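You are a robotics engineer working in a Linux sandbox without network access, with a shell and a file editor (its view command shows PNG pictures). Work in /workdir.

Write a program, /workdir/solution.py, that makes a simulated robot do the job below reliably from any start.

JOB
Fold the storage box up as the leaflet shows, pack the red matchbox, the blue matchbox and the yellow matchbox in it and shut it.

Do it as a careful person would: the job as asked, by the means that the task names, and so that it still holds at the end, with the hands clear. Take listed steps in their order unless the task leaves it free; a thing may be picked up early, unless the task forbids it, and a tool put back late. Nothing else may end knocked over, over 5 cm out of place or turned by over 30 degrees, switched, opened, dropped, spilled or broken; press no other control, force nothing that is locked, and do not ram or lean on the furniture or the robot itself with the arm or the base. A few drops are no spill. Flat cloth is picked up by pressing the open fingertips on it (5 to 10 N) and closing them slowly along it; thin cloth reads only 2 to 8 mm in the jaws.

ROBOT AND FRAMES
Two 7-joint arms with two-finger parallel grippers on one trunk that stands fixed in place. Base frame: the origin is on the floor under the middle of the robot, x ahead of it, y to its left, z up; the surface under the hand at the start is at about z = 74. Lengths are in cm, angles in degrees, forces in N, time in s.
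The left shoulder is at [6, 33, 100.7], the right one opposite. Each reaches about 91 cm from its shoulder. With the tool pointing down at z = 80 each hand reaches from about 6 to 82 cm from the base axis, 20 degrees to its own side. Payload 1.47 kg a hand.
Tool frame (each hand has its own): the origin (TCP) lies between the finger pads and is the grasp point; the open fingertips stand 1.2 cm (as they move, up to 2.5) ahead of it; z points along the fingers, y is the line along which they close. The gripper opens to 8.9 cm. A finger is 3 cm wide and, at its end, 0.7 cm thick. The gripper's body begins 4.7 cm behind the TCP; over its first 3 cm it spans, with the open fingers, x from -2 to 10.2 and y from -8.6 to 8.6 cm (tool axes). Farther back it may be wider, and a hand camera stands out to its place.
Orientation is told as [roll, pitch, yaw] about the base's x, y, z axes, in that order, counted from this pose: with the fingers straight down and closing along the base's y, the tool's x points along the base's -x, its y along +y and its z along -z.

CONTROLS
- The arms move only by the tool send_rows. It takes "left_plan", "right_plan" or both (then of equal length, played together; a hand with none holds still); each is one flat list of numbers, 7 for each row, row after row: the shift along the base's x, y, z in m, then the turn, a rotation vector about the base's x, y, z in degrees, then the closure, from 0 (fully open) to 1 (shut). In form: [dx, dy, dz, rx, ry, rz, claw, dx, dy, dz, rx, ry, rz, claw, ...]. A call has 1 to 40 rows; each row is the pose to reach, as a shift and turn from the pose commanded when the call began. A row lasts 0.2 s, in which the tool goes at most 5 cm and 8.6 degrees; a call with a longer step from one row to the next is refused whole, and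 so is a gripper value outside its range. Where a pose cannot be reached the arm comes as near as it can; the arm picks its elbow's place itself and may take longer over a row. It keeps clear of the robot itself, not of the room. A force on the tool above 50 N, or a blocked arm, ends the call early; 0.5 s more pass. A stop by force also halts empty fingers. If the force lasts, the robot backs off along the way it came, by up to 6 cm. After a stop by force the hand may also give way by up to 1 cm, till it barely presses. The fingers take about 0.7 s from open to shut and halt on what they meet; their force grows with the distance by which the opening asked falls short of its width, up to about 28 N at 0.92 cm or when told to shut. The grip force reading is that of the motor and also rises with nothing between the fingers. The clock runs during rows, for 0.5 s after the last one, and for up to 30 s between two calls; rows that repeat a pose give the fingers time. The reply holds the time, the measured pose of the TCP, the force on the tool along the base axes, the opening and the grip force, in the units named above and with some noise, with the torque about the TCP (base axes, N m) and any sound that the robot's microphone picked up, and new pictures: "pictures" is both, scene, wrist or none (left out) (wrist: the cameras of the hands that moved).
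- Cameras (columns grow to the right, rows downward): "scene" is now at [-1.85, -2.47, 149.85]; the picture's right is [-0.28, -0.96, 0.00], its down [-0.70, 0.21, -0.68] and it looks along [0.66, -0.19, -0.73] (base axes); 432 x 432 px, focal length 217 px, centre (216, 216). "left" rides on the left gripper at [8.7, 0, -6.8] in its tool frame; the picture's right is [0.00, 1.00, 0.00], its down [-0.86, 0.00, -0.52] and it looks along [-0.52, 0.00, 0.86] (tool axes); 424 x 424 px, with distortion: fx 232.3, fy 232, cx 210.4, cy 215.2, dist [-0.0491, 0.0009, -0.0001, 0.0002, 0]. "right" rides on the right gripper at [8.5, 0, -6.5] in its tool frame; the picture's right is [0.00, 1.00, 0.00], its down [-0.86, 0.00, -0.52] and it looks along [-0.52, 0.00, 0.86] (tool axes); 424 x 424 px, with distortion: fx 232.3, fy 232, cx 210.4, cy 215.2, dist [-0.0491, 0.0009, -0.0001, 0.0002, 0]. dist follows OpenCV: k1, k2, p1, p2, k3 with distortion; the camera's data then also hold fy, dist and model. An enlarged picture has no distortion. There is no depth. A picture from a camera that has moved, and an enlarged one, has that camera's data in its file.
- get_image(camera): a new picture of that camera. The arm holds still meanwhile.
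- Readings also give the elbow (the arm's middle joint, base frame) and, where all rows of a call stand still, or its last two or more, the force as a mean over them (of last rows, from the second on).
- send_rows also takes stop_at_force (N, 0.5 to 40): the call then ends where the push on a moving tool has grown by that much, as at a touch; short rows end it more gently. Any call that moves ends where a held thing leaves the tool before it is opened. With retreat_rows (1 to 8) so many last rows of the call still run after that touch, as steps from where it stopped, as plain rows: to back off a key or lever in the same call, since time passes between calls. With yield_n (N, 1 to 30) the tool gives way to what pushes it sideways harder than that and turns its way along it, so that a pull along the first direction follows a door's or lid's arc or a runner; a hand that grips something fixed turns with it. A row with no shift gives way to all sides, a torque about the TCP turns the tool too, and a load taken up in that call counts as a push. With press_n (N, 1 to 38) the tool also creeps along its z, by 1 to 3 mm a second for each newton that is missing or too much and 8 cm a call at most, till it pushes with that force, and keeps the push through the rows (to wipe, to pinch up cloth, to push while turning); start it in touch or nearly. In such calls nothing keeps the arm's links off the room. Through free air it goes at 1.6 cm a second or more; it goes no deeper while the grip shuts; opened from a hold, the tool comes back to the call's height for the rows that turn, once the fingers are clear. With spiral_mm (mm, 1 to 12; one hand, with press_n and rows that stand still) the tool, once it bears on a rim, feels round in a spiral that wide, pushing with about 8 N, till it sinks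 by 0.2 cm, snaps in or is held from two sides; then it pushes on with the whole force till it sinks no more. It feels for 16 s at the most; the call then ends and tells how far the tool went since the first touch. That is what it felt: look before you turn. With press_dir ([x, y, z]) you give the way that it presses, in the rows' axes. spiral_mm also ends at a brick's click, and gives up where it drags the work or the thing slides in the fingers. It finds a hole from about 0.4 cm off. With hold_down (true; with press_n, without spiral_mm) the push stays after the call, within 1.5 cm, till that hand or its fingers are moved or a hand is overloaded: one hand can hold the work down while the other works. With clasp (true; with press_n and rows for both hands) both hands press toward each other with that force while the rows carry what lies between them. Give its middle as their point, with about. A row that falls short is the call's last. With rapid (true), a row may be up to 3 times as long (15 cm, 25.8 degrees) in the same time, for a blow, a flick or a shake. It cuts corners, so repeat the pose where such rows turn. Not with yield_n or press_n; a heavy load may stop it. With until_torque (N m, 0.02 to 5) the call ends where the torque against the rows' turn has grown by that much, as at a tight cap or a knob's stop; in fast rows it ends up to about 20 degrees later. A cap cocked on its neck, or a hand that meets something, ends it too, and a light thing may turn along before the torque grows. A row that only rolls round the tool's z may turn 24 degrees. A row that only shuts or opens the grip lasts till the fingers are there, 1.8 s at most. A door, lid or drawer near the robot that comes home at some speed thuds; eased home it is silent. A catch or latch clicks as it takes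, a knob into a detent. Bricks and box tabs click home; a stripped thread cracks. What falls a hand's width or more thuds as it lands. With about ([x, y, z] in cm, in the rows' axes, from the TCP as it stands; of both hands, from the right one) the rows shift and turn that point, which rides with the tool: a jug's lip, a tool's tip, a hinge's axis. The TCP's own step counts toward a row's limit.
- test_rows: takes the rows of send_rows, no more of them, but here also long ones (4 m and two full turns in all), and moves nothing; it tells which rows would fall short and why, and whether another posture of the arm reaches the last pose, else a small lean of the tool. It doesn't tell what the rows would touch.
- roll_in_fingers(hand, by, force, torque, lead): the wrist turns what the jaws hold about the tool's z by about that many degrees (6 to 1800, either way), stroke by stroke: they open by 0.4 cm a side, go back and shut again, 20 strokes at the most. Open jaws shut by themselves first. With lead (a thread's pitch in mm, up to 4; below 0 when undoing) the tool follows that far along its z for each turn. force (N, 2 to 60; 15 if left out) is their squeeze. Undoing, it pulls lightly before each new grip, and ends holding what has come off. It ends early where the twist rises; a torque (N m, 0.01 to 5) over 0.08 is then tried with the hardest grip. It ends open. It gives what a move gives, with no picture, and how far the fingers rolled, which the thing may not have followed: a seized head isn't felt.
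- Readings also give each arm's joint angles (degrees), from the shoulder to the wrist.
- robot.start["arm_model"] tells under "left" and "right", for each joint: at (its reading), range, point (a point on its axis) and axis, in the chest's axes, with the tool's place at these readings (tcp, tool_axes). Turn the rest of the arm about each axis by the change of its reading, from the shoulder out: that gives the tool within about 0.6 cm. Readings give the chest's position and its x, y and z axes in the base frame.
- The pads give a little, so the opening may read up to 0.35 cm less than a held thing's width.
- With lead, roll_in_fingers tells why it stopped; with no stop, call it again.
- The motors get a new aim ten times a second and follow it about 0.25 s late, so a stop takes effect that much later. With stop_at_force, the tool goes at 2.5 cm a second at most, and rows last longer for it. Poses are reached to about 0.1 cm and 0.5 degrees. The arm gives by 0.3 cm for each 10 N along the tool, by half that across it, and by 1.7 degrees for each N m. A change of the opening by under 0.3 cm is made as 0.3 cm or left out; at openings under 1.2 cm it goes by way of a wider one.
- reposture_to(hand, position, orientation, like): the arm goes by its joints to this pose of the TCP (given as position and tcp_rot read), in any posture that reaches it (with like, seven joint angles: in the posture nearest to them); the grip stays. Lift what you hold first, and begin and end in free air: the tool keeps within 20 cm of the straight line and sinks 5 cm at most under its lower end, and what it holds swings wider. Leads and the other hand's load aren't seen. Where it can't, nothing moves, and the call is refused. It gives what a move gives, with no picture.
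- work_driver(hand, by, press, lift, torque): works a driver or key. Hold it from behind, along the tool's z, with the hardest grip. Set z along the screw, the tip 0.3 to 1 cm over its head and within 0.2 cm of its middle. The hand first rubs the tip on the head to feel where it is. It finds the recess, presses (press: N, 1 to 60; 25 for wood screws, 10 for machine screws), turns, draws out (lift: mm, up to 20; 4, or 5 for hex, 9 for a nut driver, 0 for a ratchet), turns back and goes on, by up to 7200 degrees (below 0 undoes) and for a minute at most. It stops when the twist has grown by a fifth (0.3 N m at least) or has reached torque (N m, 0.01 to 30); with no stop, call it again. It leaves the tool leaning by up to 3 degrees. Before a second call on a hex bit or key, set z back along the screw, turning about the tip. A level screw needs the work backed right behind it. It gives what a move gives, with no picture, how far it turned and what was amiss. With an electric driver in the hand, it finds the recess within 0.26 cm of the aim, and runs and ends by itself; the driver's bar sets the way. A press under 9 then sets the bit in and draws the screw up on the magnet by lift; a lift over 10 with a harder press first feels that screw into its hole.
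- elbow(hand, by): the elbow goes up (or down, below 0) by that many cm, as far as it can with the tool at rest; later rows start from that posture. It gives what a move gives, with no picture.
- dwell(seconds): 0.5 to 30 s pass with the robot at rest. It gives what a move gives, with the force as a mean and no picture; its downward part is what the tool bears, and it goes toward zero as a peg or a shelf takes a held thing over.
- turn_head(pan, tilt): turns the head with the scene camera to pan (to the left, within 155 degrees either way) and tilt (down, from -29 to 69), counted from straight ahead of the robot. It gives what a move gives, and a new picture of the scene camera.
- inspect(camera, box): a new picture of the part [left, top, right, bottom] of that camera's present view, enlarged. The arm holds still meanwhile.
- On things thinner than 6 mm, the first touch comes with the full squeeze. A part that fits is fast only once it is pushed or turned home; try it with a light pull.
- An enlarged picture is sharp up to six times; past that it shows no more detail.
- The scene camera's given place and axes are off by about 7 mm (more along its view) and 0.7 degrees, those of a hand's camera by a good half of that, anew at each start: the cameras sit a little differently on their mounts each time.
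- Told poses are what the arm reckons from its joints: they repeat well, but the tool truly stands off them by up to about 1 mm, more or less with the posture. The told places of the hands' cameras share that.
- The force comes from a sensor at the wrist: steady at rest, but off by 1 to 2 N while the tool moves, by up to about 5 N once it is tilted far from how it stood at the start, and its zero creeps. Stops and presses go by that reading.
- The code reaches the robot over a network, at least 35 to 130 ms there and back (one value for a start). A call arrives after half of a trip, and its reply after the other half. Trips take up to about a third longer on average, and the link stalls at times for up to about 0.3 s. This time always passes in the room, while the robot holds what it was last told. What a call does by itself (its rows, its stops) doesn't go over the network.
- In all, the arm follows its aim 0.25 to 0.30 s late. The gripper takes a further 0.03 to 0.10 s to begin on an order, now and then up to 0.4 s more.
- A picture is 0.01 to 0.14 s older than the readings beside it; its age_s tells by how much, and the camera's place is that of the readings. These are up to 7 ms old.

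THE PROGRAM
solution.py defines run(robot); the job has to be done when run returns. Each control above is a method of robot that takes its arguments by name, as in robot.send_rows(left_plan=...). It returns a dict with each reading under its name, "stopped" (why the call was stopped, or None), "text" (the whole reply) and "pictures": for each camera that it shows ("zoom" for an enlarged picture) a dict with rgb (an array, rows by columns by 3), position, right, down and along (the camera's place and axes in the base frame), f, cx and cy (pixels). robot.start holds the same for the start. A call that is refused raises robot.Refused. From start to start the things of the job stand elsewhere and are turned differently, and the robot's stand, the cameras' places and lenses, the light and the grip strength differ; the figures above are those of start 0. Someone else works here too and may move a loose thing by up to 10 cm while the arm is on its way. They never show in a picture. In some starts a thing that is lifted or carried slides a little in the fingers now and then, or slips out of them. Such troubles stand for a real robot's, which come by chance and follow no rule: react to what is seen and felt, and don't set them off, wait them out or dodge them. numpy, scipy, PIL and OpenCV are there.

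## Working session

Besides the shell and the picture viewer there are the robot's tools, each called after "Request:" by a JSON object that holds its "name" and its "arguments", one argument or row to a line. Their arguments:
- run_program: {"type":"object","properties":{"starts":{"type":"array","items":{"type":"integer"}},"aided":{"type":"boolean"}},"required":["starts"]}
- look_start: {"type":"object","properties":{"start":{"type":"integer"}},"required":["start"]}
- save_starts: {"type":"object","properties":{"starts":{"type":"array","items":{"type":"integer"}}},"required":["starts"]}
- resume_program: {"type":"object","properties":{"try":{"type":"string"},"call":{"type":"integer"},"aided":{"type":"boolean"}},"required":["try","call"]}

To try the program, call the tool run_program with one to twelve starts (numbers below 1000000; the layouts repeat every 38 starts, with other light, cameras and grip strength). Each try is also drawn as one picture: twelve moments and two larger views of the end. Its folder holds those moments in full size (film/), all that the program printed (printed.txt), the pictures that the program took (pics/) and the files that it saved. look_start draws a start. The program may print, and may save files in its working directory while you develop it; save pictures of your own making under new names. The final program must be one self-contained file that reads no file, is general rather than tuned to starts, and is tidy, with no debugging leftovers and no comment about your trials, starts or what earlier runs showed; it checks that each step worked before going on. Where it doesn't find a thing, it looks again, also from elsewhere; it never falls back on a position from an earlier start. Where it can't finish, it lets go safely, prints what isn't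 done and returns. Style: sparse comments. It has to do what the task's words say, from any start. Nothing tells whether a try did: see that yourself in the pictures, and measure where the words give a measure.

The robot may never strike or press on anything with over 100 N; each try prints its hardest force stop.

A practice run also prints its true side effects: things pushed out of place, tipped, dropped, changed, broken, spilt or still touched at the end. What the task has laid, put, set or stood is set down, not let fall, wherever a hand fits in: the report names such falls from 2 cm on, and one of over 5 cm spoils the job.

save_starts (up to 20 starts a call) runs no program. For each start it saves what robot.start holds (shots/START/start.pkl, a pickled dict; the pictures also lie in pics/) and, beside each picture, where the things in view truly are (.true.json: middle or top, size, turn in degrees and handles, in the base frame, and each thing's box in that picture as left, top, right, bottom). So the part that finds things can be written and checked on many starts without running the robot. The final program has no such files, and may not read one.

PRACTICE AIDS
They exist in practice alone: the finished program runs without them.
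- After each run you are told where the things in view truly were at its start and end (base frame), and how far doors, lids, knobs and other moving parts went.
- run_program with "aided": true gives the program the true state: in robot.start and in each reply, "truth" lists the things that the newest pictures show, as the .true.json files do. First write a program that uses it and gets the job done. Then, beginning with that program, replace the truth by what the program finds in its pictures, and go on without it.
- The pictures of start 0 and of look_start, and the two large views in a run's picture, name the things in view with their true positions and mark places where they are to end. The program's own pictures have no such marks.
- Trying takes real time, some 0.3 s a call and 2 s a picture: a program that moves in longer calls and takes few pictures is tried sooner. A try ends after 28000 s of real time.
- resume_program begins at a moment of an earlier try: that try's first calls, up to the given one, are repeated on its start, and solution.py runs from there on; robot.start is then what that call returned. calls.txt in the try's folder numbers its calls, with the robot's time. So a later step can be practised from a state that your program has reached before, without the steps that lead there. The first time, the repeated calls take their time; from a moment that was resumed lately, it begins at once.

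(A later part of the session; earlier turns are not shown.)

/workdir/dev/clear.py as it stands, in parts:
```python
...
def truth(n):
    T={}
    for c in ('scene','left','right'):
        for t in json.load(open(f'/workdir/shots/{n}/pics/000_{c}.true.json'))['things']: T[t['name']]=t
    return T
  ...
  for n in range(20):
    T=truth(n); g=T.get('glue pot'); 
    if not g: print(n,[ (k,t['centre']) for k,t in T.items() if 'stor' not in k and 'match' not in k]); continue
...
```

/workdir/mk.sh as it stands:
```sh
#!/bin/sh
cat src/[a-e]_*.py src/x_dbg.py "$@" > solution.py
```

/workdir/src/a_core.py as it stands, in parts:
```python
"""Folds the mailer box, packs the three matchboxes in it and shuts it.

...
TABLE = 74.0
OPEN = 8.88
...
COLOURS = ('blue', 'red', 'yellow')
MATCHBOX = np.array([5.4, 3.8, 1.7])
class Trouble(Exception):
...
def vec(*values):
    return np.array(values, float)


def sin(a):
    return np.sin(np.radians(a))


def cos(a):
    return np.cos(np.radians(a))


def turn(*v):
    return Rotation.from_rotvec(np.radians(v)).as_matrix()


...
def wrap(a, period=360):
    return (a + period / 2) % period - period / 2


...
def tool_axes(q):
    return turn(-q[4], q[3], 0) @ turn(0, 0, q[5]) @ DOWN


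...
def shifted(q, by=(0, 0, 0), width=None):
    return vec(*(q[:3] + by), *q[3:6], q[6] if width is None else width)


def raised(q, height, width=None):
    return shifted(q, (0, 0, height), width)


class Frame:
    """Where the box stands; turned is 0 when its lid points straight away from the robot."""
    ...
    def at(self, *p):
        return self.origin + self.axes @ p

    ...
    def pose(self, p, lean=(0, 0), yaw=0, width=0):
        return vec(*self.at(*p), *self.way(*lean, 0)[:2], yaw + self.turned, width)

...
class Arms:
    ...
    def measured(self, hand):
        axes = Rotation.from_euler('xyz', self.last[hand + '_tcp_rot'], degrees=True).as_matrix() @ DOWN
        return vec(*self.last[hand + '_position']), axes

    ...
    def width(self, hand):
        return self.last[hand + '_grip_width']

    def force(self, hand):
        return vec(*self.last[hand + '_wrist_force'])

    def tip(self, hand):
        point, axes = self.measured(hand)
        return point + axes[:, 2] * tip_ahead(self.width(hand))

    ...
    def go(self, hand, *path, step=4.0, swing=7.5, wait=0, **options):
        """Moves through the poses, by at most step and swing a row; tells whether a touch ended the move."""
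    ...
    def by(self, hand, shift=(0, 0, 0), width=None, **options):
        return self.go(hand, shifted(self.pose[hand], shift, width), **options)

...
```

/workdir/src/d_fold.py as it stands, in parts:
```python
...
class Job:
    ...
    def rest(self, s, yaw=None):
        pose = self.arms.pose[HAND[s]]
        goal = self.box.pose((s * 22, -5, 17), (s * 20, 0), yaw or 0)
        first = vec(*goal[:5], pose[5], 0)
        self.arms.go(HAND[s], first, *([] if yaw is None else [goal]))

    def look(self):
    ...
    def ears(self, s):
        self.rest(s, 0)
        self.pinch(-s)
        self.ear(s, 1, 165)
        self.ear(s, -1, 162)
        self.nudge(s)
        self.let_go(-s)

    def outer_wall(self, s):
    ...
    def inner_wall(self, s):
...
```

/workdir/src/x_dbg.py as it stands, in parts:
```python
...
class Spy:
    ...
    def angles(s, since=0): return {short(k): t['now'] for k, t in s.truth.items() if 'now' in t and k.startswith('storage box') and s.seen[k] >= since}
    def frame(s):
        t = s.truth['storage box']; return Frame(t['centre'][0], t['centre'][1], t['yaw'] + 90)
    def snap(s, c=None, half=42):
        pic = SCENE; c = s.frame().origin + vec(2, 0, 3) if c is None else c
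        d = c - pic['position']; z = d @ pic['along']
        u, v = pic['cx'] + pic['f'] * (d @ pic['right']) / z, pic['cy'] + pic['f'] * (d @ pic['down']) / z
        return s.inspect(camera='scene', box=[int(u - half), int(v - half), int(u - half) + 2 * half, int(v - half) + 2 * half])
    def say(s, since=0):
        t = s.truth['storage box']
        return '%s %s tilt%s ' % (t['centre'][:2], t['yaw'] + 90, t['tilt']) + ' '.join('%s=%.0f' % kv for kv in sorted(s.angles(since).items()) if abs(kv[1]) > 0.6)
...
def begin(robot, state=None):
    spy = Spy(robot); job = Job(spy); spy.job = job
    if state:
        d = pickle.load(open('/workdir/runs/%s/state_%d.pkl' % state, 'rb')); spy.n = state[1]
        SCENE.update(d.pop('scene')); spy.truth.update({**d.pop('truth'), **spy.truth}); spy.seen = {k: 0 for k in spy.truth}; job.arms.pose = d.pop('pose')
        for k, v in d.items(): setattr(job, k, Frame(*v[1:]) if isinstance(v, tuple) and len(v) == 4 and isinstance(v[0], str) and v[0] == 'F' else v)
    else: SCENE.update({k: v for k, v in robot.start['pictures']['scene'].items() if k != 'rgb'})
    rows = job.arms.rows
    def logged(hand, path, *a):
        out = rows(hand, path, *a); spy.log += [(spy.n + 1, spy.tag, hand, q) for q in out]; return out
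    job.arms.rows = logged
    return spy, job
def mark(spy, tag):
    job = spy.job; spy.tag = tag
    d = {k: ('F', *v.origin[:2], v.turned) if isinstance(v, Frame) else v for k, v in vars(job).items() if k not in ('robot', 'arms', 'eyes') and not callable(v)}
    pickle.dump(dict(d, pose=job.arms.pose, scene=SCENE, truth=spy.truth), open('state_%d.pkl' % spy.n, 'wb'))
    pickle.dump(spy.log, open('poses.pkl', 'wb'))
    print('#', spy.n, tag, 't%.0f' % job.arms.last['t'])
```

View /workdir/tmp/r.png

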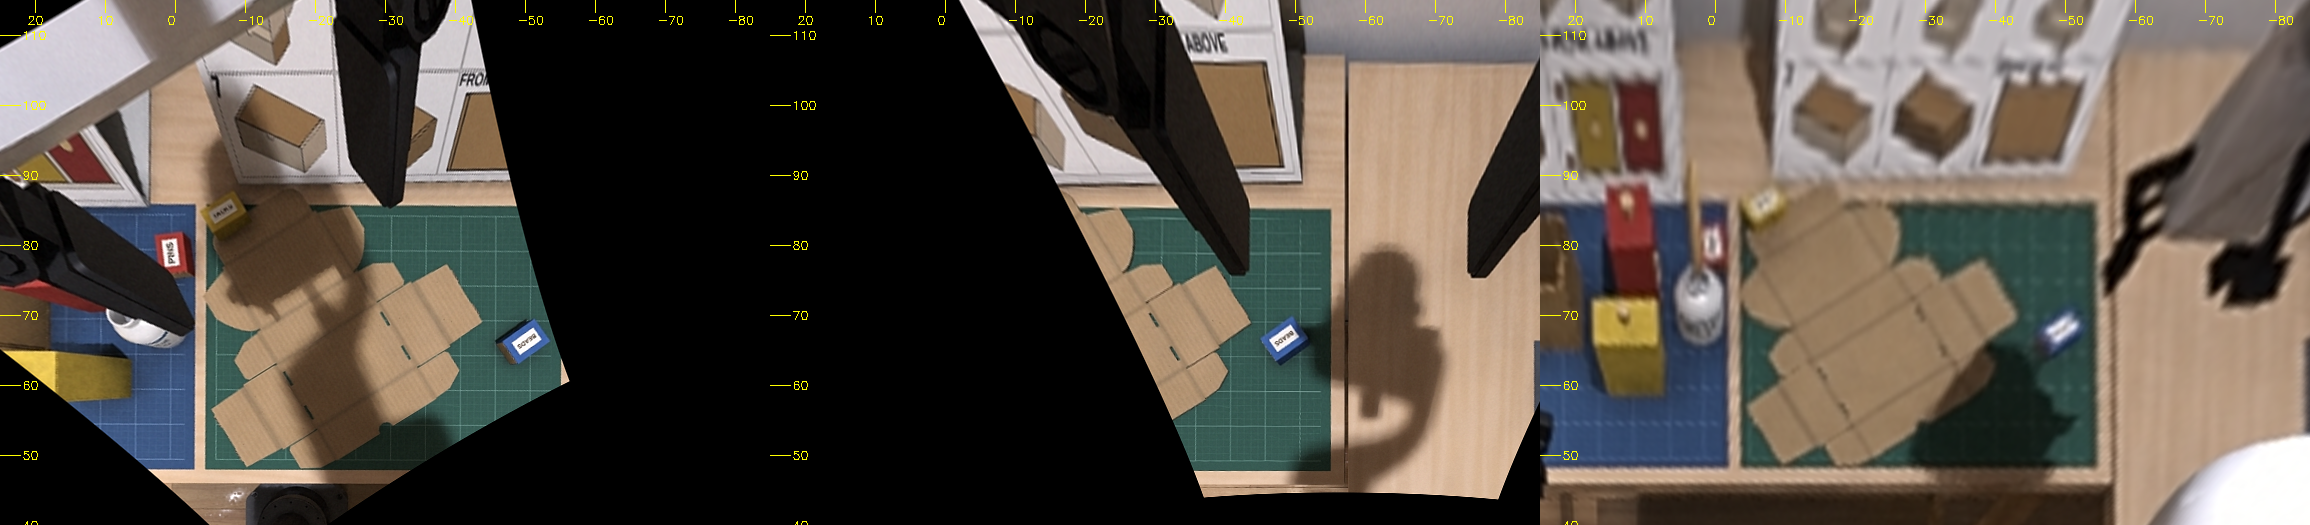

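```bash
cd /workdir; cat > src/e_pack.py <<'E'

    # ------------------------------------------------------------ matchboxes

    def reaches(self, *path):
        return 'short' not in self.robot.test_rows(**self.arms.plan('right', path))['text']

    def travel(self, goal, height=18):
        """Takes the empty right hand to the goal, over everything on the table."""
        now = self.arms.pose['right']
        top = TABLE + height
        self.arms.go('right', *([raised(now, top - now[2])] if now[2] < top - 1 else []),
                     raised(goal, max(top - goal[2], 0)), goal, wait=1)

    def grips(self, colour, narrow=False):
        """Upright grips that keep the hand over the mat and the fingers off the other matchboxes."""
        x, y, along = self.matchboxes[colour]
        found = []
        for quarter in range(-4, 5):
            yaw, size = wrap(along, 180) + 90 * quarter, MATCHBOX[1 - quarter % 2]
            q = vec(x, y, TABLE + 0.4, 0, 0, yaw, size + 2)
            if not -12 < yaw < 260 or narrow and quarter % 2 or stretch(q) > REACH:
                continue
            elbow = 5.3 + 0.37 * q[6]
            hand, fingers = ([q[:3] + tool_axes(q) @ (a, s * b, 0) for a, b in points for s in (1, -1)] for points in (
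                ((10.9, 2.2), (1.5, elbow), (-1.5, elbow), (-5.5, 2.5)), [(a, q[6] / 2 + 1.0) for a in (-1.6, 0, 1.6)]))
            if any(p[1] > self.mat.left + 2 or p[0] > self.mat.back + 4 for p in hand):
                continue
            if all(gap_to(m, p) > 0.3 for c, m in self.matchboxes.items() if c != colour for p in fingers):
                found.append((abs(yaw - (0 if narrow else 70)) + 60 * (quarter % 2), q))
        return [q for _, q in sorted(found, key=lambda f: f[0])]

    def slide(self, colour):
        """Draws a matchbox toward open ground under a fingertip, the hand leaning away from the mat's edges."""
        arms, mat = self.arms, self.mat
        start = vec(*self.matchboxes[colour][:2], TABLE + MATCHBOX[2])
        goal = vec(min(start[0], mat.back - 6), min(start[1], mat.left - 5.5), start[2])
        while stretch(vec(*goal, 0, 0, 0, 0)) > REACH - 2.5 or norm(goal - start) < 3:
            goal[0] -= 0.5
        if start[0] > mat.back - 5.5 or start[1] < mat.left - 15:
            postures = [(-lean * cos(yaw), -lean * sin(yaw), yaw) for lean in (30, 36) for yaw in (60, 45, 30)]
        else:
            postures = [(-lean, -40 + lean / 4, 180) for lean in (0, 8, 16, 24, 30)]
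        poses = [vec(*start, *posture, 0) for posture in postures]
        q = next((q for q in poses if stretch(q) < REACH), min(poses, key=stretch))
        q = raised(q, abs(tool_axes(q)[2, :2]) @ (1.55, 0.6))
        way = goal - start
        self.travel(shifted(q, (*0.6 * way[:2], 7)), 14)
        arms.go('right', raised(q, 3), raised(q, 1.2))
        arms.by('right', (0, 0, -2), step=0.2, stop_at_force=1.5)
        arms.by('right', press_n=3, press_dir=[0, 0, -1], wait=2)
        part = min(1, 9 / norm(way))
        arms.by('right', way * part * 1.08, step=0.6, press_n=3, press_dir=[0, 0, -1])
        arms.by('right', (0, 0, 2))
        arms.by('right', (-2, -3, 5))
        self.matchboxes[colour][:2] += way[:2] * part

    def take(self, colour, narrow=False):
        """Grips the matchbox where it is seen last thing; returns its size between the fingers."""
        arms = self.arms
        for _ in range(9):
            self.locate(colour)
            grips = [q for q in self.grips(colour, narrow) if self.reaches(raised(q, 7), q)]
            if not grips:
                self.slide(colour)
                continue
            q = grips[0]
            if narrow:
                q = vec(*q[:2], TABLE + 1.0, -LEAN * cos(q[5]), -LEAN * sin(q[5]), *q[5:])
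            self.travel(raised(q, 5), 9)
            before = self.matchboxes[colour].copy()
            if not self.spot(colour) or norm((self.matchboxes[colour] - before)[:2]) > 1.2 or abs(wrap(self.matchboxes[colour][2] - before[2], 180)) > 12:
                continue
            change = self.matchboxes[colour] - before
            q += (*change[:2], 0, 0, 0, wrap(change[2], 180), 0)
            size = q[6] - 2
            arms.go('right', raised(q, 2.2))
            if not arms.go('right', q, step=0.5, stop_at_force=6):
                arms.by('right', width=size - 0.6, wait=4)
                if self.holds(size):
                    return size
                arms.by('right', width=size + 2, wait=2)
            arms.by('right', (0, 0, 5))
        raise Trouble('the %s matchbox could not be gripped' % colour)

    def holds(self, size):
        return size - 0.45 < self.arms.width('right') < size + 0.35

    def set_down(self, q, size, room):
        arms = self.arms
        arms.go('right', raised(q, 0.6), step=2)
        arms.go('right', raised(q, -0.6), step=0.2, stop_at_force=3)
        arms.by('right', width=size + room, wait=3)

    def park(self, colour, place):
        arms = self.arms
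        for _ in range(4):
            size = self.take(colour)
            q = arms.pose['right']
            yaw = min((a for a in range(0, 181, 90) if (a % 180 == 0) == (size < 4.5)), key=lambda a: abs(a - q[5]))
            goal = vec(*place, q[2], 0, 0, yaw, q[6])
            arms.by('right', (0, 0, 2.4), step=1.5)
            side = vec(q[0], min(q[1], self.mat.left - 14), q[2] + 2.4, *q[3:])
            if self.carry(colour, size, side, raised(goal, 2.4)):
                self.set_down(goal, size, 2)
                arms.by('right', (0, 0, 6))
                self.matchboxes[colour] = vec(*place, 0)
                return
        raise Trouble('the %s matchbox keeps slipping' % colour)

    def carry(self, colour, size, *path):
        arms = self.arms
        for q in path:
            if self.holds(size):
                arms.go('right', q, step=3)
        if not self.holds(size):
            self.matchboxes[colour][:2] = arms.pose['right'][:2]
            arms.by('right', (0, 0, 6), size + 2)
        return self.holds(size) and arms.pose['right'][6] < size

    def pack(self, colour, x):
        arms = self.arms
        for _ in range(4):
            self.rest(1)
            size = self.take(colour, True)
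            box, q = self.box, arms.pose['right']
            goal = box.pose((x, -0.4, q[2] - TABLE + 0.17), (0, -LEAN), 0, q[6])
            beside = box.pose((19, -2, 3.4), (0, -LEAN), 0, q[6])
            arms.by('right', (0, 0, 2.4), step=1.5)
            if self.carry(colour, size, beside, shifted(beside, box.way(-5, 0, 4.4)), shifted(goal, box.way(0, -0.8, 6.6))):
                arms.go('right', shifted(goal, box.way(0, -0.4, 3)), step=2)
                self.set_down(goal, size, 0.5)
                arms.by('right', box.way(0, -1, 8), step=2)
                return


LEAN = 7
REACH = 63.8


def stretch(q):
    """How far the right wrist would be from its shoulder."""
    axis = tool_axes(q)[:, 2]
    arm = q[:3] - 26.9 * axis - (6, -33, 100.7)
    return np.hypot(arm @ axis, norm(np.cross(arm, axis)) - 7.6)


def gap_to(matchbox, point):
    x, y = abs((point[:2] - matchbox[:2]) @ turn(0, 0, matchbox[2])[:2, :2]) - MATCHBOX[:2] / 2
    return max(x, y)
E
cat > src/y_aid.py <<'E'

from types import SimpleNamespace
LOOKS = []
def aid(spy, job):
    arms = job.arms
    def measure():
        n = spy.n + 1
        pics = [spy.get_image(camera='right')['pictures']['right'], spy.inspect(camera='right', box=[80, 20, 344, 284])['pictures']['zoom']]
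        spy.snap(); job.box = spy.frame(); print('  look', spy.say(n))
        LOOKS.append(dict(tag=spy.tag, pics=pics, truth={k: v for k, v in spy.truth.items()}, angles=spy.angles(n), tool=arms.measured('right'))); pickle.dump(LOOKS, open('looks.pkl', 'wb'))
    def true(c):
        t = spy.truth[c + ' matchbox']; return vec(*t['centre'][:2], t['yaw'])
    def spot(c):
        pic = spy.get_image(camera='right')['pictures']['right']; job.matchboxes[c] = true(c); print('  spot', c, true(c))
        LOOKS.append(dict(tag='spot ' + c, pics=[pic], truth=dict(spy.truth), tool=arms.measured('right'))); pickle.dump(LOOKS, open('looks.pkl', 'wb')); return True
    def locate(c): spy.snap(vec(*job.matchboxes[c][:2], 75)); job.matchboxes[c] = true(c)
    job.measure, job.spot, job.locate = measure, spot, locate
    if not hasattr(job, 'matchboxes'):
        job.matchboxes = {c: true(c) for c in COLOURS}; job.box = spy.frame()
        x, y = spy.truth['glue pot']['centre'][:2]
        job.mat = SimpleNamespace(edge=x - 21.5, back=x + 17.5, left=y - 6.2, right=y - 56.5)
def plan(spy, job):
    arms, mat = job.arms, job.mat
    goal = Frame(mat.edge + 6.4, mat.left - 21.3, 0)
    def park():
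        arms.go('left', vec(32, 20, 102, 0, 0, 0, 0))
        for k, c in enumerate(sorted(COLOURS, key=lambda c: job.matchboxes[c][1])): job.park(c, (mat.edge + 2 + 8 * k, mat.right - 9))
    def drag():
        for k in range(8):
            spy.snap(); job.box = spy.frame(); print('  drag', spy.say())
            if norm(goal.origin - job.box.origin) < 0.5 and abs(job.box.turned) < 3: break
            job.drag(goal)
    return [('park', park), ('drag', drag), ('front', job.front_wall), ('crease', job.crease_back), ('back', job.back_wall),
            ('earsL', lambda: job.ears(-1)), ('earsR', lambda: job.ears(1)), ('outR', lambda: job.outer_wall(1)), ('outL', lambda: job.outer_wall(-1)),
            ('inL', lambda: job.inner_wall(-1)), ('inR', lambda: job.inner_wall(1)),
            ('pack1', lambda: job.pack('red', 0)), ('pack2', lambda: job.pack('blue', -4.55)), ('pack3', lambda: job.pack('yellow', 4.55)),
            ('flapsR', job.right_flaps), ('flapL', job.left_flap), ('shut', job.shut)]
def run(robot):
    spy, job = begin(robot, STATE); aid(spy, job)
    steps = plan(spy, job); names = [n for n, _ in steps]
    for name, step in steps[names.index(FROM):names.index(TO) + 1]:
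        mark(spy, name); step()
        if name != 'park': job.look()
    mark(spy, 'end')
E
echo "STATE, FROM, TO = None, 'park', 'shut'" > src/t.py; ./mk.sh src/y_aid.py src/t.py; python3 -c "import solution"
```

```text
(no output)
```

Request:
{"name": "run_program", "arguments": {
  "starts": [4,15],
  "aided": true
}}

```text
start 4: the program crashed; ended at 263 s after 153 calls; force stops 0; side effects: none; picture: runs/040_start4/film.png
truly, at the start (base frame, cm): storage box middle [63.0, -24.2, 74.1], turned -58.0 degrees; red matchbox middle [78.1, -0.3, 74.8], turned 7.0 degrees; storage box inside top [63.3, -24.0, 74.2], turned -58.0 degrees; blue matchbox middle [66.3, -48.7, 74.8], turned 126.0 degrees; yellow matchbox middle [83.6, -7.4, 75.0], turned -58.0 degrees; storage box right front ear middle [61.9, -37.4, 74.1], turned to -0.0 degrees (shut 90.0, open 0.0); storage box front wall middle [56.2, -28.5, 74.1], turned to 0.0 degrees (shut 90.0, open 0.0); short paste brush middle [69.4, 1.5, 83.6], turned -90.0 degrees; yellow little drawer middle [61.0, 10.5, 79.2], turned 0.0 degrees; storage box right outer wall middle [68.9, -33.8, 74.1], turned to -0.0 degrees (shut 90.0, open 0.0); storage box left front ear middle [50.6, -19.3, 74.1], turned to -0.0 degrees (shut 90.0, open 0.0); storage box right wall top middle [70.5, -36.3, 74.1], turned to -0.0 degrees (shut 90.0, open 0.0); storage box left inner wall middle [53.9, -9.7, 74.1], turned to 0.0 degrees (shut 90.0, open 0.0); storage box right inner wall middle [72.0, -38.7, 74.1], turned to 0.0 degrees (shut 90.0, open 0.0); storage box left wall top middle [55.4, -12.1, 74.1], turned to 0.0 degrees (shut 90.0, open 0.0); glue pot middle [68.5, 1.5, 77.3], turned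 -90.0 degrees
truly, at the end (base frame, cm): storage box middle [54.3, -26.5, 74.1], turned -78.0 degrees; red matchbox middle [65.0, -64.0, 74.8], turned 0.0 degrees; storage box inside top [54.7, -26.4, 74.2], turned -78.0 degrees; blue matchbox middle [49.1, -63.9, 74.8], turned 180.0 degrees; yellow matchbox middle [57.0, -63.9, 74.8], turned 0.0 degrees; storage box front wall middle [47.0, -28.0, 75.7], turned to 36.1 degrees (shut 90.0, open 0.0); storage box right front ear middle [49.2, -38.4, 75.6], turned to 0.0 degrees (shut 90.0, open 0.0); storage box right outer wall middle [56.6, -37.5, 74.1], turned to 0.1 degrees (shut 90.0, open 0.0); storage box right wall top middle [57.2, -40.4, 74.1], turned to -0.0 degrees (shut 90.0, open 0.0); storage box back wall middle [62.2, -24.8, 74.1], turned to -0.2 degrees (shut 90.0, open 0.0); storage box left front ear middle [44.9, -17.5, 75.6], turned to 0.0 degrees (shut 90.0, open 0.0); storage box right inner wall middle [57.8, -43.2, 74.1], turned to -0.0 degrees (shut 90.0, open 0.0); storage box right back ear middle [64.2, -35.3, 74.1], turned to 0.3 degrees (shut 90.0, open 0.0); storage box left outer wall middle [52.0, -15.4, 74.1], turned to 0.1 degrees (shut 90.0, open 0.0); storage box left wall top middle [51.4, -12.5, 74.1], turned to -0.0 degrees (shut 90.0, open 0.0); storage box left back ear middle [59.9, -14.4, 74.1], turned to 0.0 degrees (shut 90.0, open 0.0)
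truly, parts that move: storage box right front ear turns from 90 (shut) to 0 (open) degrees: -0 at the start, -0 to -0 on the way, 0 at the end; storage box front wall turns from 90 (shut) to 0 (open) degrees: 0 at the start, 0 to 82.5 on the way, 36.1 at the end; storage box right outer wall turns from 90 (shut) to 0 (open) degrees: -0 at the start, -0 to 0.3 on the way, 0.1 at the end; storage box left front ear turns from 90 (shut) to 0 (open) degrees: -0 at the start, -0 to -0 on the way, 0 at the end; storage box right wall top turns from 90 (shut) to 0 (open) degrees: -0 at the start, -0 to -0 on the way, -0 at the end; storage box left inner wall turns from 90 (shut) to 0 (open) degrees: 0 at the start, 0 to 0 on the way, -0 at the end; storage box right inner wall turns from 90 (shut) to 0 (open) degrees: 0 at the start, 0 to 0 on the way, -0 at the end; storage box left wall top turns from 90 (shut) to 0 (open) degrees: 0 at the start, 0 to 0 on the way, -0 at the end
# 0 park t0
  spot blue [ 66.3 -48.7 126. ]
  spot yellow [ 70.4 -10.3 -55. ]
  spot red [ 70.2 -10.1   8. ]
# 78 drag t123
  drag [48.8, -30.7] 36.0 tilt0 
  drag [51.8, -28.5] 27.0 tilt0 
  drag [53.2, -27.3] 20.0 tilt0 
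  drag [53.2, -27.3] 20.0 tilt0 
  drag [53.2, -27.3] 20.0 tilt0 
  drag [53.2, -27.2] 20.0 tilt0 
  drag [53.5, -27.0] 17.0 tilt0 
  drag [53.4, -27.0] 17.0 tilt0 
  look [53.6, -26.8] 16.0 tilt0 
# 132 front t202
    140 front l left hand out of reach, approached as far as the arm can: row 12 (row 12: the arm is stretched; short by 1.3 cm and 0.0 degrees)
    142 front l left hand out of reach, approached as far as the arm can: row 1 (row 1: the arm is stretched; short by 1.5 cm and 0.0 degrees)
  look [54.3, -26.5] 12.0 tilt0 FW=46
# 150 crease t254
Traceback (most recent call last):
  File "solution.py", line 730, in run
    mark(spy, name); step()
                     ~~~~^^
  File "solution.py", line 323, in crease_back
    self.pinch(1)
    ~~~~~~~~~~^^^
  File "solution.py", line 288, in pinch
    raise Trouble('the front wall is not in the fingers')
<run_path>.Trouble: the front wall is not in the fingers

start 15: the program crashed; ended at 208 s after 141 calls; force stops 0; side effects: none; picture: runs/040_start15/film.png
truly, at the start (base frame, cm): storage box middle [32.5, -21.2, 74.1], turned -96.0 degrees; red matchbox middle [55.6, -9.5, 74.8], turned -41.0 degrees; storage box inside top [32.9, -21.2, 74.2], turned -96.0 degrees; blue matchbox middle [41.8, -44.5, 74.8], turned 148.0 degrees; yellow matchbox middle [52.9, -0.7, 74.8], turned -157.0 degrees; short paste brush middle [44.4, 1.5, 83.6], turned -90.0 degrees; storage box right lid wing middle [47.5, -32.6, 74.1], turned to 0.0 degrees (shut 90.0, open 0.0); storage box right back ear middle [39.2, -32.6, 74.1], turned to 0.0 degrees (shut 90.0, open 0.0); storage box right inner wall middle [30.7, -38.2, 74.1], turned to 0.0 degrees (shut 90.0, open 0.0); glue pot middle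 [43.5, 1.5, 77.3], turned -90.0 degrees; storage box right wall top middle [31.0, -35.3, 74.1], turned to 0.0 degrees (shut 90.0, open 0.0); yellow little drawer middle [36.0, 10.5, 79.2], turned 0.0 degrees; storage box right outer wall middle [31.3, -32.4, 74.1], turned to -0.0 degrees (shut 90.0, open 0.0); storage box left inner wall middle [34.4, -4.2, 74.1], turned to 0.0 degrees (shut 90.0, open 0.0); storage box left wall top middle [34.1, -7.0, 74.1], turned to 0.0 degrees (shut 90.0, open 0.0); storage box left back ear middle [41.5, -11.4, 74.1], turned to 0.0 degrees (shut 90.0, open 0.0)
truly, at the end (base frame, cm): storage box middle [28.4, -25.7, 74.1], turned -96.0 degrees; red matchbox middle [31.9, -63.9, 74.8], turned 0.0 degrees; storage box inside top [28.8, -25.7, 74.2], turned -96.0 degrees; blue matchbox middle [24.0, -64.0, 74.8], turned 180.0 degrees; yellow matchbox middle [40.0, -64.0, 74.8], turned 180.0 degrees; storage box front wall middle [20.4, -24.9, 74.1], turned to 0.3 degrees (shut 90.0, open 0.0); storage box right front ear middle [19.5, -35.5, 74.1], turned to 0.0 degrees (shut 90.0, open 0.0); storage box right outer wall middle [27.3, -36.9, 74.1], turned to 0.1 degrees (shut 90.0, open 0.0); storage box right wall top middle [27.0, -39.8, 74.1], turned to -0.0 degrees (shut 90.0, open 0.0); storage box back wall middle [36.4, -26.5, 74.1], turned to 0.0 degrees (shut 90.0, open 0.0); storage box right inner wall middle [26.7, -42.7, 74.1], turned to -0.0 degrees (shut 90.0, open 0.0); storage box left front ear middle [21.6, -14.3, 74.1], turned to 0.2 degrees (shut 90.0, open 0.0); storage box right back ear middle [35.2, -37.1, 74.1], turned to 0.0 degrees (shut 90.0, open 0.0); storage box left outer wall middle [29.6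, -14.4, 74.1], turned to -0.0 degrees (shut 90.0, open 0.0); storage box left wall top middle [29.9, -11.5, 74.1], turned to 0.0 degrees (shut 90.0, open 0.0); storage box left back ear middle [37.3, -15.9, 74.1], turned to 0.3 degrees (shut 90.0, open 0.0)
truly, parts that move: storage box right lid wing turns from 90 (shut) to 0 (open) degrees: 0 at the start, 0 to 0.2 on the way, 0.2 at the end; storage box right back ear turns from 90 (shut) to 0 (open) degrees: 0 at the start, 0 to 0 on the way, 0 at the end; storage box right inner wall turns from 90 (shut) to 0 (open) degrees: 0 at the start, 0 to 0 on the way, -0 at the end; storage box right wall top turns from 90 (shut) to 0 (open) degrees: 0 at the start, 0 to 0 on the way, -0 at the end; storage box right outer wall turns from 90 (shut) to 0 (open) degrees: -0 at the start, -0 to 0.1 on the way, 0.1 at the end; storage box left inner wall turns from 90 (shut) to 0 (open) degrees: 0 at the start, 0 to 0 on the way, 0 at the end; storage box left wall top turns from 90 (shut) to 0 (open) degrees: 0 at the start, 0 to 0 on the way, 0 at the end; storage box left back ear turns from 90 (shut) to 0 (open) degrees: 0 at the start, 0 to 0.3 on the way, 0.3 at the end
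# 0 park t0
  spot blue [ 41.8 -44.5 148. ]
  spot blue [ 39.3 -51.3 140. ]
  spot red [ 55.6  -9.5 -41. ]
  spot yellow [  53.   -10.3 -158. ]
# 66 drag t88
  drag [32.0, -22.0] -11.0 tilt0 
    71 drag r right hand out of reach, approached as far as the arm can: row 10 (row 10: the arm would meet the robot's body; short by 0.5 cm and 1.0 degrees)
  drag [29.3, -24.4] -8.0 tilt0 
  drag [28.5, -25.5] -6.0 tilt0 
  drag [28.5, -25.5] -6.0 tilt0 
  drag [28.4, -25.6] -6.0 tilt0 
  drag [28.4, -25.6] -6.0 tilt0 
  drag [28.4, -25.6] -6.0 tilt0 
  drag [28.4, -25.6] -6.0 tilt0 
  look [28.4, -25.7] -6.0 tilt0 
# 120 front t152
    126 front l left hand out of reach, approached as far as the arm can: row 6 (row 6: the arm would meet the other arm; short by 2.9 cm and 5.0 degrees)
    127 front l left hand out of reach, approached as far as the arm can: row 1 (row 1: the arm would meet the other arm; short by 1.6 cm and 1.0 degrees)
    128 front l left hand out of reach, approached as far as the arm can: row 1 (row 1: the arm would meet the other arm; short by 1.3 cm and 0.0 degrees)
  look [28.4, -25.7] -6.0 tilt0 
# 138 crease t196
    140 crease r right hand out of reach, approached as far as the arm can: row 9 (row 9: joint 2, 4 at its end (1 is at the shoulder); short by 0.8 cm and 0.0 degrees
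Traceback (most recent call last):
  File "solution.py", line 730, in run
    mark(spy, name); step()
                     ~~~~^^
  File "solution.py", line 323, in crease_back
    self.pinch(1)
    ~~~~~~~~~~^^^
  File "solution.py", line 288, in pinch
    raise Trouble('the front wall is not in the fingers')
<run_path>.Trouble: the front wall is not in the fingers
```

```bash
cd /workdir; cat > src/t2.py <<'E'
def run(robot):
    spy, job = begin(robot); arms = job.arms
    arms.go('left', vec(30, 20, 100, 0, 0, 0, OPEN))
    def st(tag): spy.snap(); job.box = spy.frame(); print(tag, spy.say(), arms.force('right')); return job.box
    F = st('start')
    def down(q, n):
        arms.go('right', raised(q, 6), raised(q, 1.2)); arms.by('right', (0, 0, -2), step=0.3, stop_at_force=1.5); arms.by('right', press_n=n, wait=2)
    # open fingers on the floor, to and fro while turning
    down(F.pose((0, 0, 0), (0, 0), 70, OPEN), 4); q = arms.pose['right']
    arms.go('right', q + vec(-4, 0, 0, 0, 0, -30, 0), q + vec(0, 0, 0, 0, 0, -60, 0), step=0.8, swing=6, press_n=4); arms.by('right', (0, 0, 3)); F = st('fro')
    # edge push on the right flap
    for side, spin, n in ((1, -12, 1.5), (-1, 12, 1), (1, -20, 1)):
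        q = F.pose((17.2, side * 6.6, 0), (0, 0), 90, 0); down(q, n); q = arms.pose['right']; c = F.at(-10, 6, 0)
        arms.go('right', *[vec(*(c + turn(0, 0, a) @ (q[:3] - c)), 0, 0, q[5] + a, 0) for a in np.linspace(0, spin + np.sign(spin) * 2.3, 4)], step=0.8, press_n=n); print(arms.tip('right'))
        arms.by('right', (0, 0, 3)); F = st('edge %d' % spin)
    # open fingers on the right inner wall
    down(F.pose((17, 0, 0), (0, 0), 90, 7.5), 4); q = arms.pose['right']
    arms.go('right', q + vec(0, 3, 0, 0, 0, 20, 0), step=0.8, swing=6, press_n=4); arms.by('right', (0, 0, 3)); F = st('flap')
E
./mk.sh src/t2.py
```

```text
(no output)
```

Request:
{"name": "run_program", "arguments": {
  "starts": [19],
  "aided": true
}}

```text
start 19: the program crashed; ended at 32 s after 21 calls; force stops 1, the hardest at 50 N; side effects: slide blue is still touched; picture: runs/041_start19/film.png
truly, at the start (base frame, cm): storage box middle [51.3, -32.8, 74.1], turned -65.0 degrees; red matchbox middle [55.1, -9.1, 74.8], turned 20.0 degrees; storage box inside top [51.7, -32.6, 74.2], turned -65.0 degrees; blue matchbox middle [71.5, -51.5, 74.8], turned 136.0 degrees; yellow matchbox middle [68.5, -8.4, 74.8], turned 147.0 degrees; short paste brush middle [59.4, 1.5, 83.6], turned -90.0 degrees; storage box right front ear middle [48.7, -45.8, 74.1], turned to -0.0 degrees (shut 90.0, open 0.0); yellow little drawer middle [51.0, 10.5, 79.2], turned 0.0 degrees; storage box front wall middle [44.0, -36.2, 74.1], turned to 0.0 degrees (shut 90.0, open 0.0); storage box right outer wall middle [56.1, -43.0, 74.1], turned to -0.0 degrees (shut 90.0, open 0.0); storage box right wall top middle [57.3, -45.7, 74.1], turned to 0.0 degrees (shut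 90.0, open 0.0); storage box right inner wall middle [58.5, -48.3, 74.1], turned to 0.0 degrees (shut 90.0, open 0.0); storage box left inner wall middle [44.1, -17.3, 74.1], turned to 0.0 degrees (shut 90.0, open 0.0); storage box right back ear middle [63.0, -39.1, 74.1], turned to 0.0 degrees (shut 90.0, open 0.0); glue pot middle [58.5, 1.5, 77.3], turned -90.0 degrees; storage box back wall middle [58.6, -29.4, 74.1], turned to -0.0 degrees (shut 90.0, open 0.0)
truly, at the end (base frame, cm): storage box middle [52.4, -33.1, 74.1], turned -68.0 degrees; red matchbox middle [55.1, -9.1, 74.8], turned 20.0 degrees; storage box inside top [52.7, -32.9, 74.2], turned -68.0 degrees; blue matchbox middle [67.0, -46.7, 74.8], turned 133.0 degrees; yellow matchbox middle [68.5, -8.4, 74.8], turned 147.0 degrees; storage box right back ear middle [63.7, -39.9, 74.1], turned to 0.2 degrees (shut 90.0, open 0.0); storage box right inner wall middle [58.9, -48.9, 74.1], turned to 0.1 degrees (shut 90.0, open 0.0); storage box right wall top middle [57.8, -46.2, 74.1], turned to -0.0 degrees (shut 90.0, open 0.0); storage box right outer wall middle [56.7, -43.5, 74.1], turned to -0.0 degrees (shut 90.0, open 0.0); storage box right lid wing middle [71.0, -35.9, 74.1], turned to 0.1 degrees (shut 90.0, open 0.0); storage box right front ear middle [49.1, -45.9, 74.1], turned to 0.0 degrees (shut 90.0, open 0.0); storage box back wall middle [59.8, -30.0, 74.1], turned to -0.0 degrees (shut 90.0, open 0.0); storage box lid middle [67.2, -27.0, 74.1], turned to 0.0 degrees (shut 90.0, open 0.0); storage box front wall middle [45.0, -36.1, 74.1], turned to 0.1 degrees (shut 90.0, open 0.0); storage box tuck flap middle [74.2, -24.1, 74.1], turned to 0.0 degrees (shut 90.0, open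 0.0); storage box left back ear middle [55.6, -20.2, 74.1], turned to 0.0 degrees (shut 90.0, open 0.0)
truly, parts that move: storage box right front ear turns from 90 (shut) to 0 (open) degrees: -0 at the start, -0 to -0 on the way, 0 at the end; storage box front wall turns from 90 (shut) to 0 (open) degrees: 0 at the start, 0 to 0.1 on the way, 0.1 at the end; storage box right outer wall turns from 90 (shut) to 0 (open) degrees: -0 at the start, -0 to 0.1 on the way, -0 at the end; storage box right wall top turns from 90 (shut) to 0 (open) degrees: 0 at the start, 0 to 0 on the way, -0 at the end; storage box right inner wall turns from 90 (shut) to 0 (open) degrees: 0 at the start, 0 to 0.1 on the way, 0.1 at the end; storage box left inner wall turns from 90 (shut) to 0 (open) degrees: 0 at the start, 0 to 0 on the way, 0 at the end; storage box right back ear turns from 90 (shut) to 0 (open) degrees: 0 at the start, 0 to 0.2 on the way, 0.2 at the end; storage box back wall turns from 90 (shut) to 0 (open) degrees: -0 at the start, -0 to -0 on the way, -0 at the end
start [51.3, -32.8] 25.0 tilt0  [ 0.  -0.1 -0.2]
fro [51.8, -32.8] 19.0 tilt0  [ 0.  -0.2  0. ]
[ 57.   -48.41  74.48]
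edge -12 [51.8, -32.8] 19.0 tilt0  [ 0.  -0.3 -0.4]
[ 58.67 -51.1   74.19]
edge 12 [52.4, -33.1] 22.0 tilt0  [ 0.1 -0.1 -0.4]
    21  r stopped in row 5 (right hand): the force on the tool passed its limit at 50 N (the readings are from after the stop); the commanded pose is now the me
Traceback (most recent call last):
  File "solution.py", line 701, in run
    q = F.pose((17.2, side * 6.6, 0), (0, 0), 90, 0); down(q, n); q = arms.pose['right']; c = F.at(-10, 6, 0)
                                                      ~~~~^^^^^^
  File "solution.py", line 695, in down
    arms.go('right', raised(q, 6), raised(q, 1.2)); arms.by('right', (0, 0, -2), step=0.3, stop_at_force=1.5); arms.by('right', press_n=n, wait=2)
    ~~~~~~~^^^^^^^^^^^^^^^^^^^^^^^^^^^^^^^^^^^^^^^
  File "solution.py", line 172, in go
    raise Trouble('the %s hand was stopped' % hand)
<run_path>.Trouble: the right hand was stopped
```

```bash
cd /workdir; cat > src/t2.py <<'E'
def run(robot):
    spy, job = begin(robot); arms = job.arms
    arms.go('left', vec(30, 20, 100, 0, 0, 0, OPEN))
    def st(tag): spy.snap(); job.box = spy.frame(); print(tag, spy.say(), arms.force('right')); return job.box
    F = st('start')
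    def down(q, n):
        arms.go('right', raised(q, 8), raised(q, 3)); arms.by('right', (0, 0, -2.4), step=0.5, stop_at_force=5); arms.by('right', (0, 0, -1.2), step=0.1, stop_at_force=1.5); print(arms.tip('right'), arms.force('right'), arms.pose['right'][:3])
    for side, spin, yaw, lean in ((1, -12, 90, 0), (-1, 12, 90, 0), (1, -20, 0, 0), (-1, 30, 90, 10)):
        q = F.pose((17.2, side * 7.2, 0), (lean, 0), yaw, 0); down(q, 0); q = arms.pose['right']; c = F.at(-10, 6, 0)
        gap = 1.75 if yaw else 0.8
        arms.go('right', *[vec(*(c + turn(0, 0, a) @ (q[:3] - c)), *q[3:5], q[5] + a, 0) for a in np.linspace(0, spin + np.sign(spin) * gap * 2.1, 4)], step=0.8); print(arms.tip('right'), arms.force('right'))
        arms.by('right', (0, 0, 3)); F = st('edge %d' % spin)
    down(F.pose((17, 0, 0), (0, 0), 90, 7.5), 4); arms.by('right', press_n=4, wait=2); q = arms.pose['right']
    arms.go('right', q + vec(0, 3, 0, 0, 0, -20, 0), step=0.8, swing=6, press_n=4); arms.by('right', (0, 0, 3)); F = st('flap')
E
./mk.sh src/t2.py
```

```text
(no output)
```

Request:
{"name": "run_program", "arguments": {
  "starts": [17],
  "aided": true
}}

```text
start 17: the program crashed; ended at 23 s after 12 calls; force stops 1, the hardest at 58 N; side effects: none; picture: runs/042_start17/film.png
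truly, at the start (base frame, cm): storage box middle [51.3, -27.1, 74.1], turned -94.0 degrees; red matchbox middle [65.9, -8.2, 74.8], turned 27.0 degrees; storage box inside top [51.7, -27.1, 74.2], turned -94.0 degrees; blue matchbox middle [73.3, -48.7, 74.8], turned 26.0 degrees; yellow matchbox middle [73.6, -10.4, 74.8], turned -79.0 degrees; yellow little drawer middle [56.0, 10.5, 79.2], turned 0.0 degrees; short paste brush middle [64.4, 1.5, 83.6], turned -90.0 degrees; storage box right front ear middle [42.7, -37.2, 74.1], turned to -0.0 degrees (shut 90.0, open 0.0); storage box front wall middle [43.3, -26.6, 74.1], turned to 0.0 degrees (shut 90.0, open 0.0); storage box left inner wall middle [52.4, -10.0, 74.1], turned to 0.0 degrees (shut 90.0, open 0.0); storage box right outer wall middle [50.6, -38.3, 74.1], turned to -0.0 degrees (shut 90.0, open 0.0); storage box left front ear middle [44.1, -15.9, 74.1], turned to -0.0 degrees (shut 90.0, open 0.0); storage box right wall top middle [50.4, -41.3, 74.1], turned to 0.0 degrees (shut 90.0, open 0.0); storage box left wall top middle [52.2, -12.9, 74.1], turned to 0.0 degrees (shut 90.0, open 0.0); storage box right inner wall middle [50.2, -44.1, 74.1], turned to 0.0 degrees (shut 90.0, open 0.0); glue pot middle [63.5, 1.5, 77.3], turned -90.0 degrees
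truly, at the end (base frame, cm): storage box middle [50.2, -26.1, 74.1], turned -101.0 degrees; red matchbox middle [65.9, -8.2, 74.8], turned 27.0 degrees; storage box inside top [50.6, -26.1, 74.2], turned -101.0 degrees; blue matchbox middle [73.3, -48.7, 74.8], turned 26.0 degrees; yellow matchbox middle [73.6, -10.4, 74.8], turned -79.0 degrees; storage box right inner wall middle [46.9, -42.8, 74.1], turned to 0.1 degrees (shut 90.0, open 0.0); storage box right front ear middle [40.4, -35.0, 74.1], turned to 0.0 degrees (shut 90.0, open 0.0); storage box right wall top middle [47.4, -40.0, 74.1], turned to -0.1 degrees (shut 90.0, open 0.0); storage box right outer wall middle [48.0, -37.1, 74.1], turned to -0.0 degrees (shut 90.0, open 0.0); storage box right back ear middle [55.9, -38.1, 74.1], turned to 0.0 degrees (shut 90.0, open 0.0); storage box front wall middle [42.4, -24.5, 74.1], turned to 0.0 degrees (shut 90.0, open 0.0); storage box back wall middle [58.1, -27.6, 74.1], turned to -0.0 degrees (shut 90.0, open 0.0); storage box right lid wing middle [64.2, -38.8, 74.1], turned to 0.0 degrees (shut 90.0, open 0.0); storage box left front ear middle [44.6, -14.0, 74.1], turned to 0.0 degrees (shut 90.0, open 0.0); storage box lid middle [65.9, -29.2, 74.1], turned to 0.0 degrees (shut 90.0, open 0.0); storage box left outer wall middle [52.5, -15.0, 74.1], turned to 0.0 degrees (shut 90.0, open 0.0)
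truly, parts that move: storage box right front ear turns from 90 (shut) to 0 (open) degrees: -0 at the start, -0 to -0 on the way, 0 at the end; storage box front wall turns from 90 (shut) to 0 (open) degrees: 0 at the start, 0 to 0 on the way, 0 at the end; storage box left inner wall turns from 90 (shut) to 0 (open) degrees: 0 at the start, 0 to 0 on the way, 0 at the end; storage box right outer wall turns from 90 (shut) to 0 (open) degrees: -0 at the start, -0 to -0 on the way, -0 at the end; storage box left front ear turns from 90 (shut) to 0 (open) degrees: -0 at the start, -0 to -0 on the way, 0 at the end; storage box right wall top turns from 90 (shut) to 0 (open) degrees: 0 at the start, -0.1 to 0 on the way, -0.1 at the end; storage box left wall top turns from 90 (shut) to 0 (open) degrees: 0 at the start, 0 to 0 on the way, 0 at the end; storage box right inner wall turns from 90 (shut) to 0 (open) degrees: 0 at the start, 0 to 0.2 on the way, 0.1 at the end
start [51.3, -27.1] -4.0 tilt0  [0.  0.  0.2]
[ 57.3  -44.74  73.93] [ 0.1 -0.1  0.4] [ 57.3  -44.74  73.93]
[ 50.11 -43.58  74.13] [ 2.1 -0.3  5.4]
edge -12 [50.2, -26.1] -11.0 tilt0  [-0.1 -0.2  0.1]
[ 39.82 -41.6   73.41] [-0.1 -0.4  0.5] [ 39.85 -41.61  73.4 ]
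    12  r stopped in row 7 (right hand): the force on the tool passed its limit at 58 N (the readings are from after the stop); the commanded pose is now the me
Traceback (most recent call last):
  File "solution.py", line 699, in run
    arms.go('right', *[vec(*(c + turn(0, 0, a) @ (q[:3] - c)), *q[3:5], q[5] + a, 0) for a in np.linspace(0, spin + np.sign(spin) * gap * 2.1, 4)], step=0.8); print(arms.tip('right'), arms.force('right'))
    ~~~~~~~^^^^^^^^^^^^^^^^^^^^^^^^^^^^^^^^^^^^^^^^^^^^^^^^^^^^^^^^^^^^^^^^^^^^^^^^^^^^^^^^^^^^^^^^^^^^^^^^^^^^^^^^^^^^^^^^^^^^^^^^^^^^^^^^^^^^^^^^^^^^^^^^^^
  File "solution.py", line 172, in go
    raise Trouble('the %s hand was stopped' % hand)
<run_path>.Trouble: the right hand was stopped
```

```bash
cd /workdir; cat > src/t2.py <<'E'
def run(robot):
    spy, job = begin(robot); arms = job.arms
    arms.go('left', vec(30, 20, 100, 0, 0, 0, OPEN))
    def st(tag): spy.snap(); job.box = spy.frame(); print(tag, spy.say(), arms.force('right')); return job.box
    F = st('start')
    def down(q, n):
        arms.go('right', raised(q, 8), raised(q, 3)); arms.by('right', (0, 0, -3.5), step=0.5, stop_at_force=2); arms.by('right', press_n=n, wait=2)
    for spin, n, amp, reps, y, step in ((-50, 4, 3, 1, 1, .8), (50, 8, 3, 1, 1, .8), (-50, 8, 3, 2, 1, .8), (50, 8, 2, 2, 3, .8), (-70, 8, 3, 2, 1, 1.5), (15, 8, 3, 1, 1, .8)):
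        down(F.pose((0, y, 0), (0, 0), 90 - spin * .35, OPEN), n); q = arms.pose['right']
        ts = np.linspace(0, 1, 4 * reps + 1)[1:]
        arms.go('right', *[q + vec(*F.way(0, amp * sin(360 * reps * t), 0), 0, 0, spin * t, 0) for t in ts], step=step, swing=6, press_n=n)
        arms.by('right', (0, 0, 3)); F = st(str((spin, n, amp, reps, y, step)))
E
./mk.sh src/t2.py
```

```text
(no output)
```

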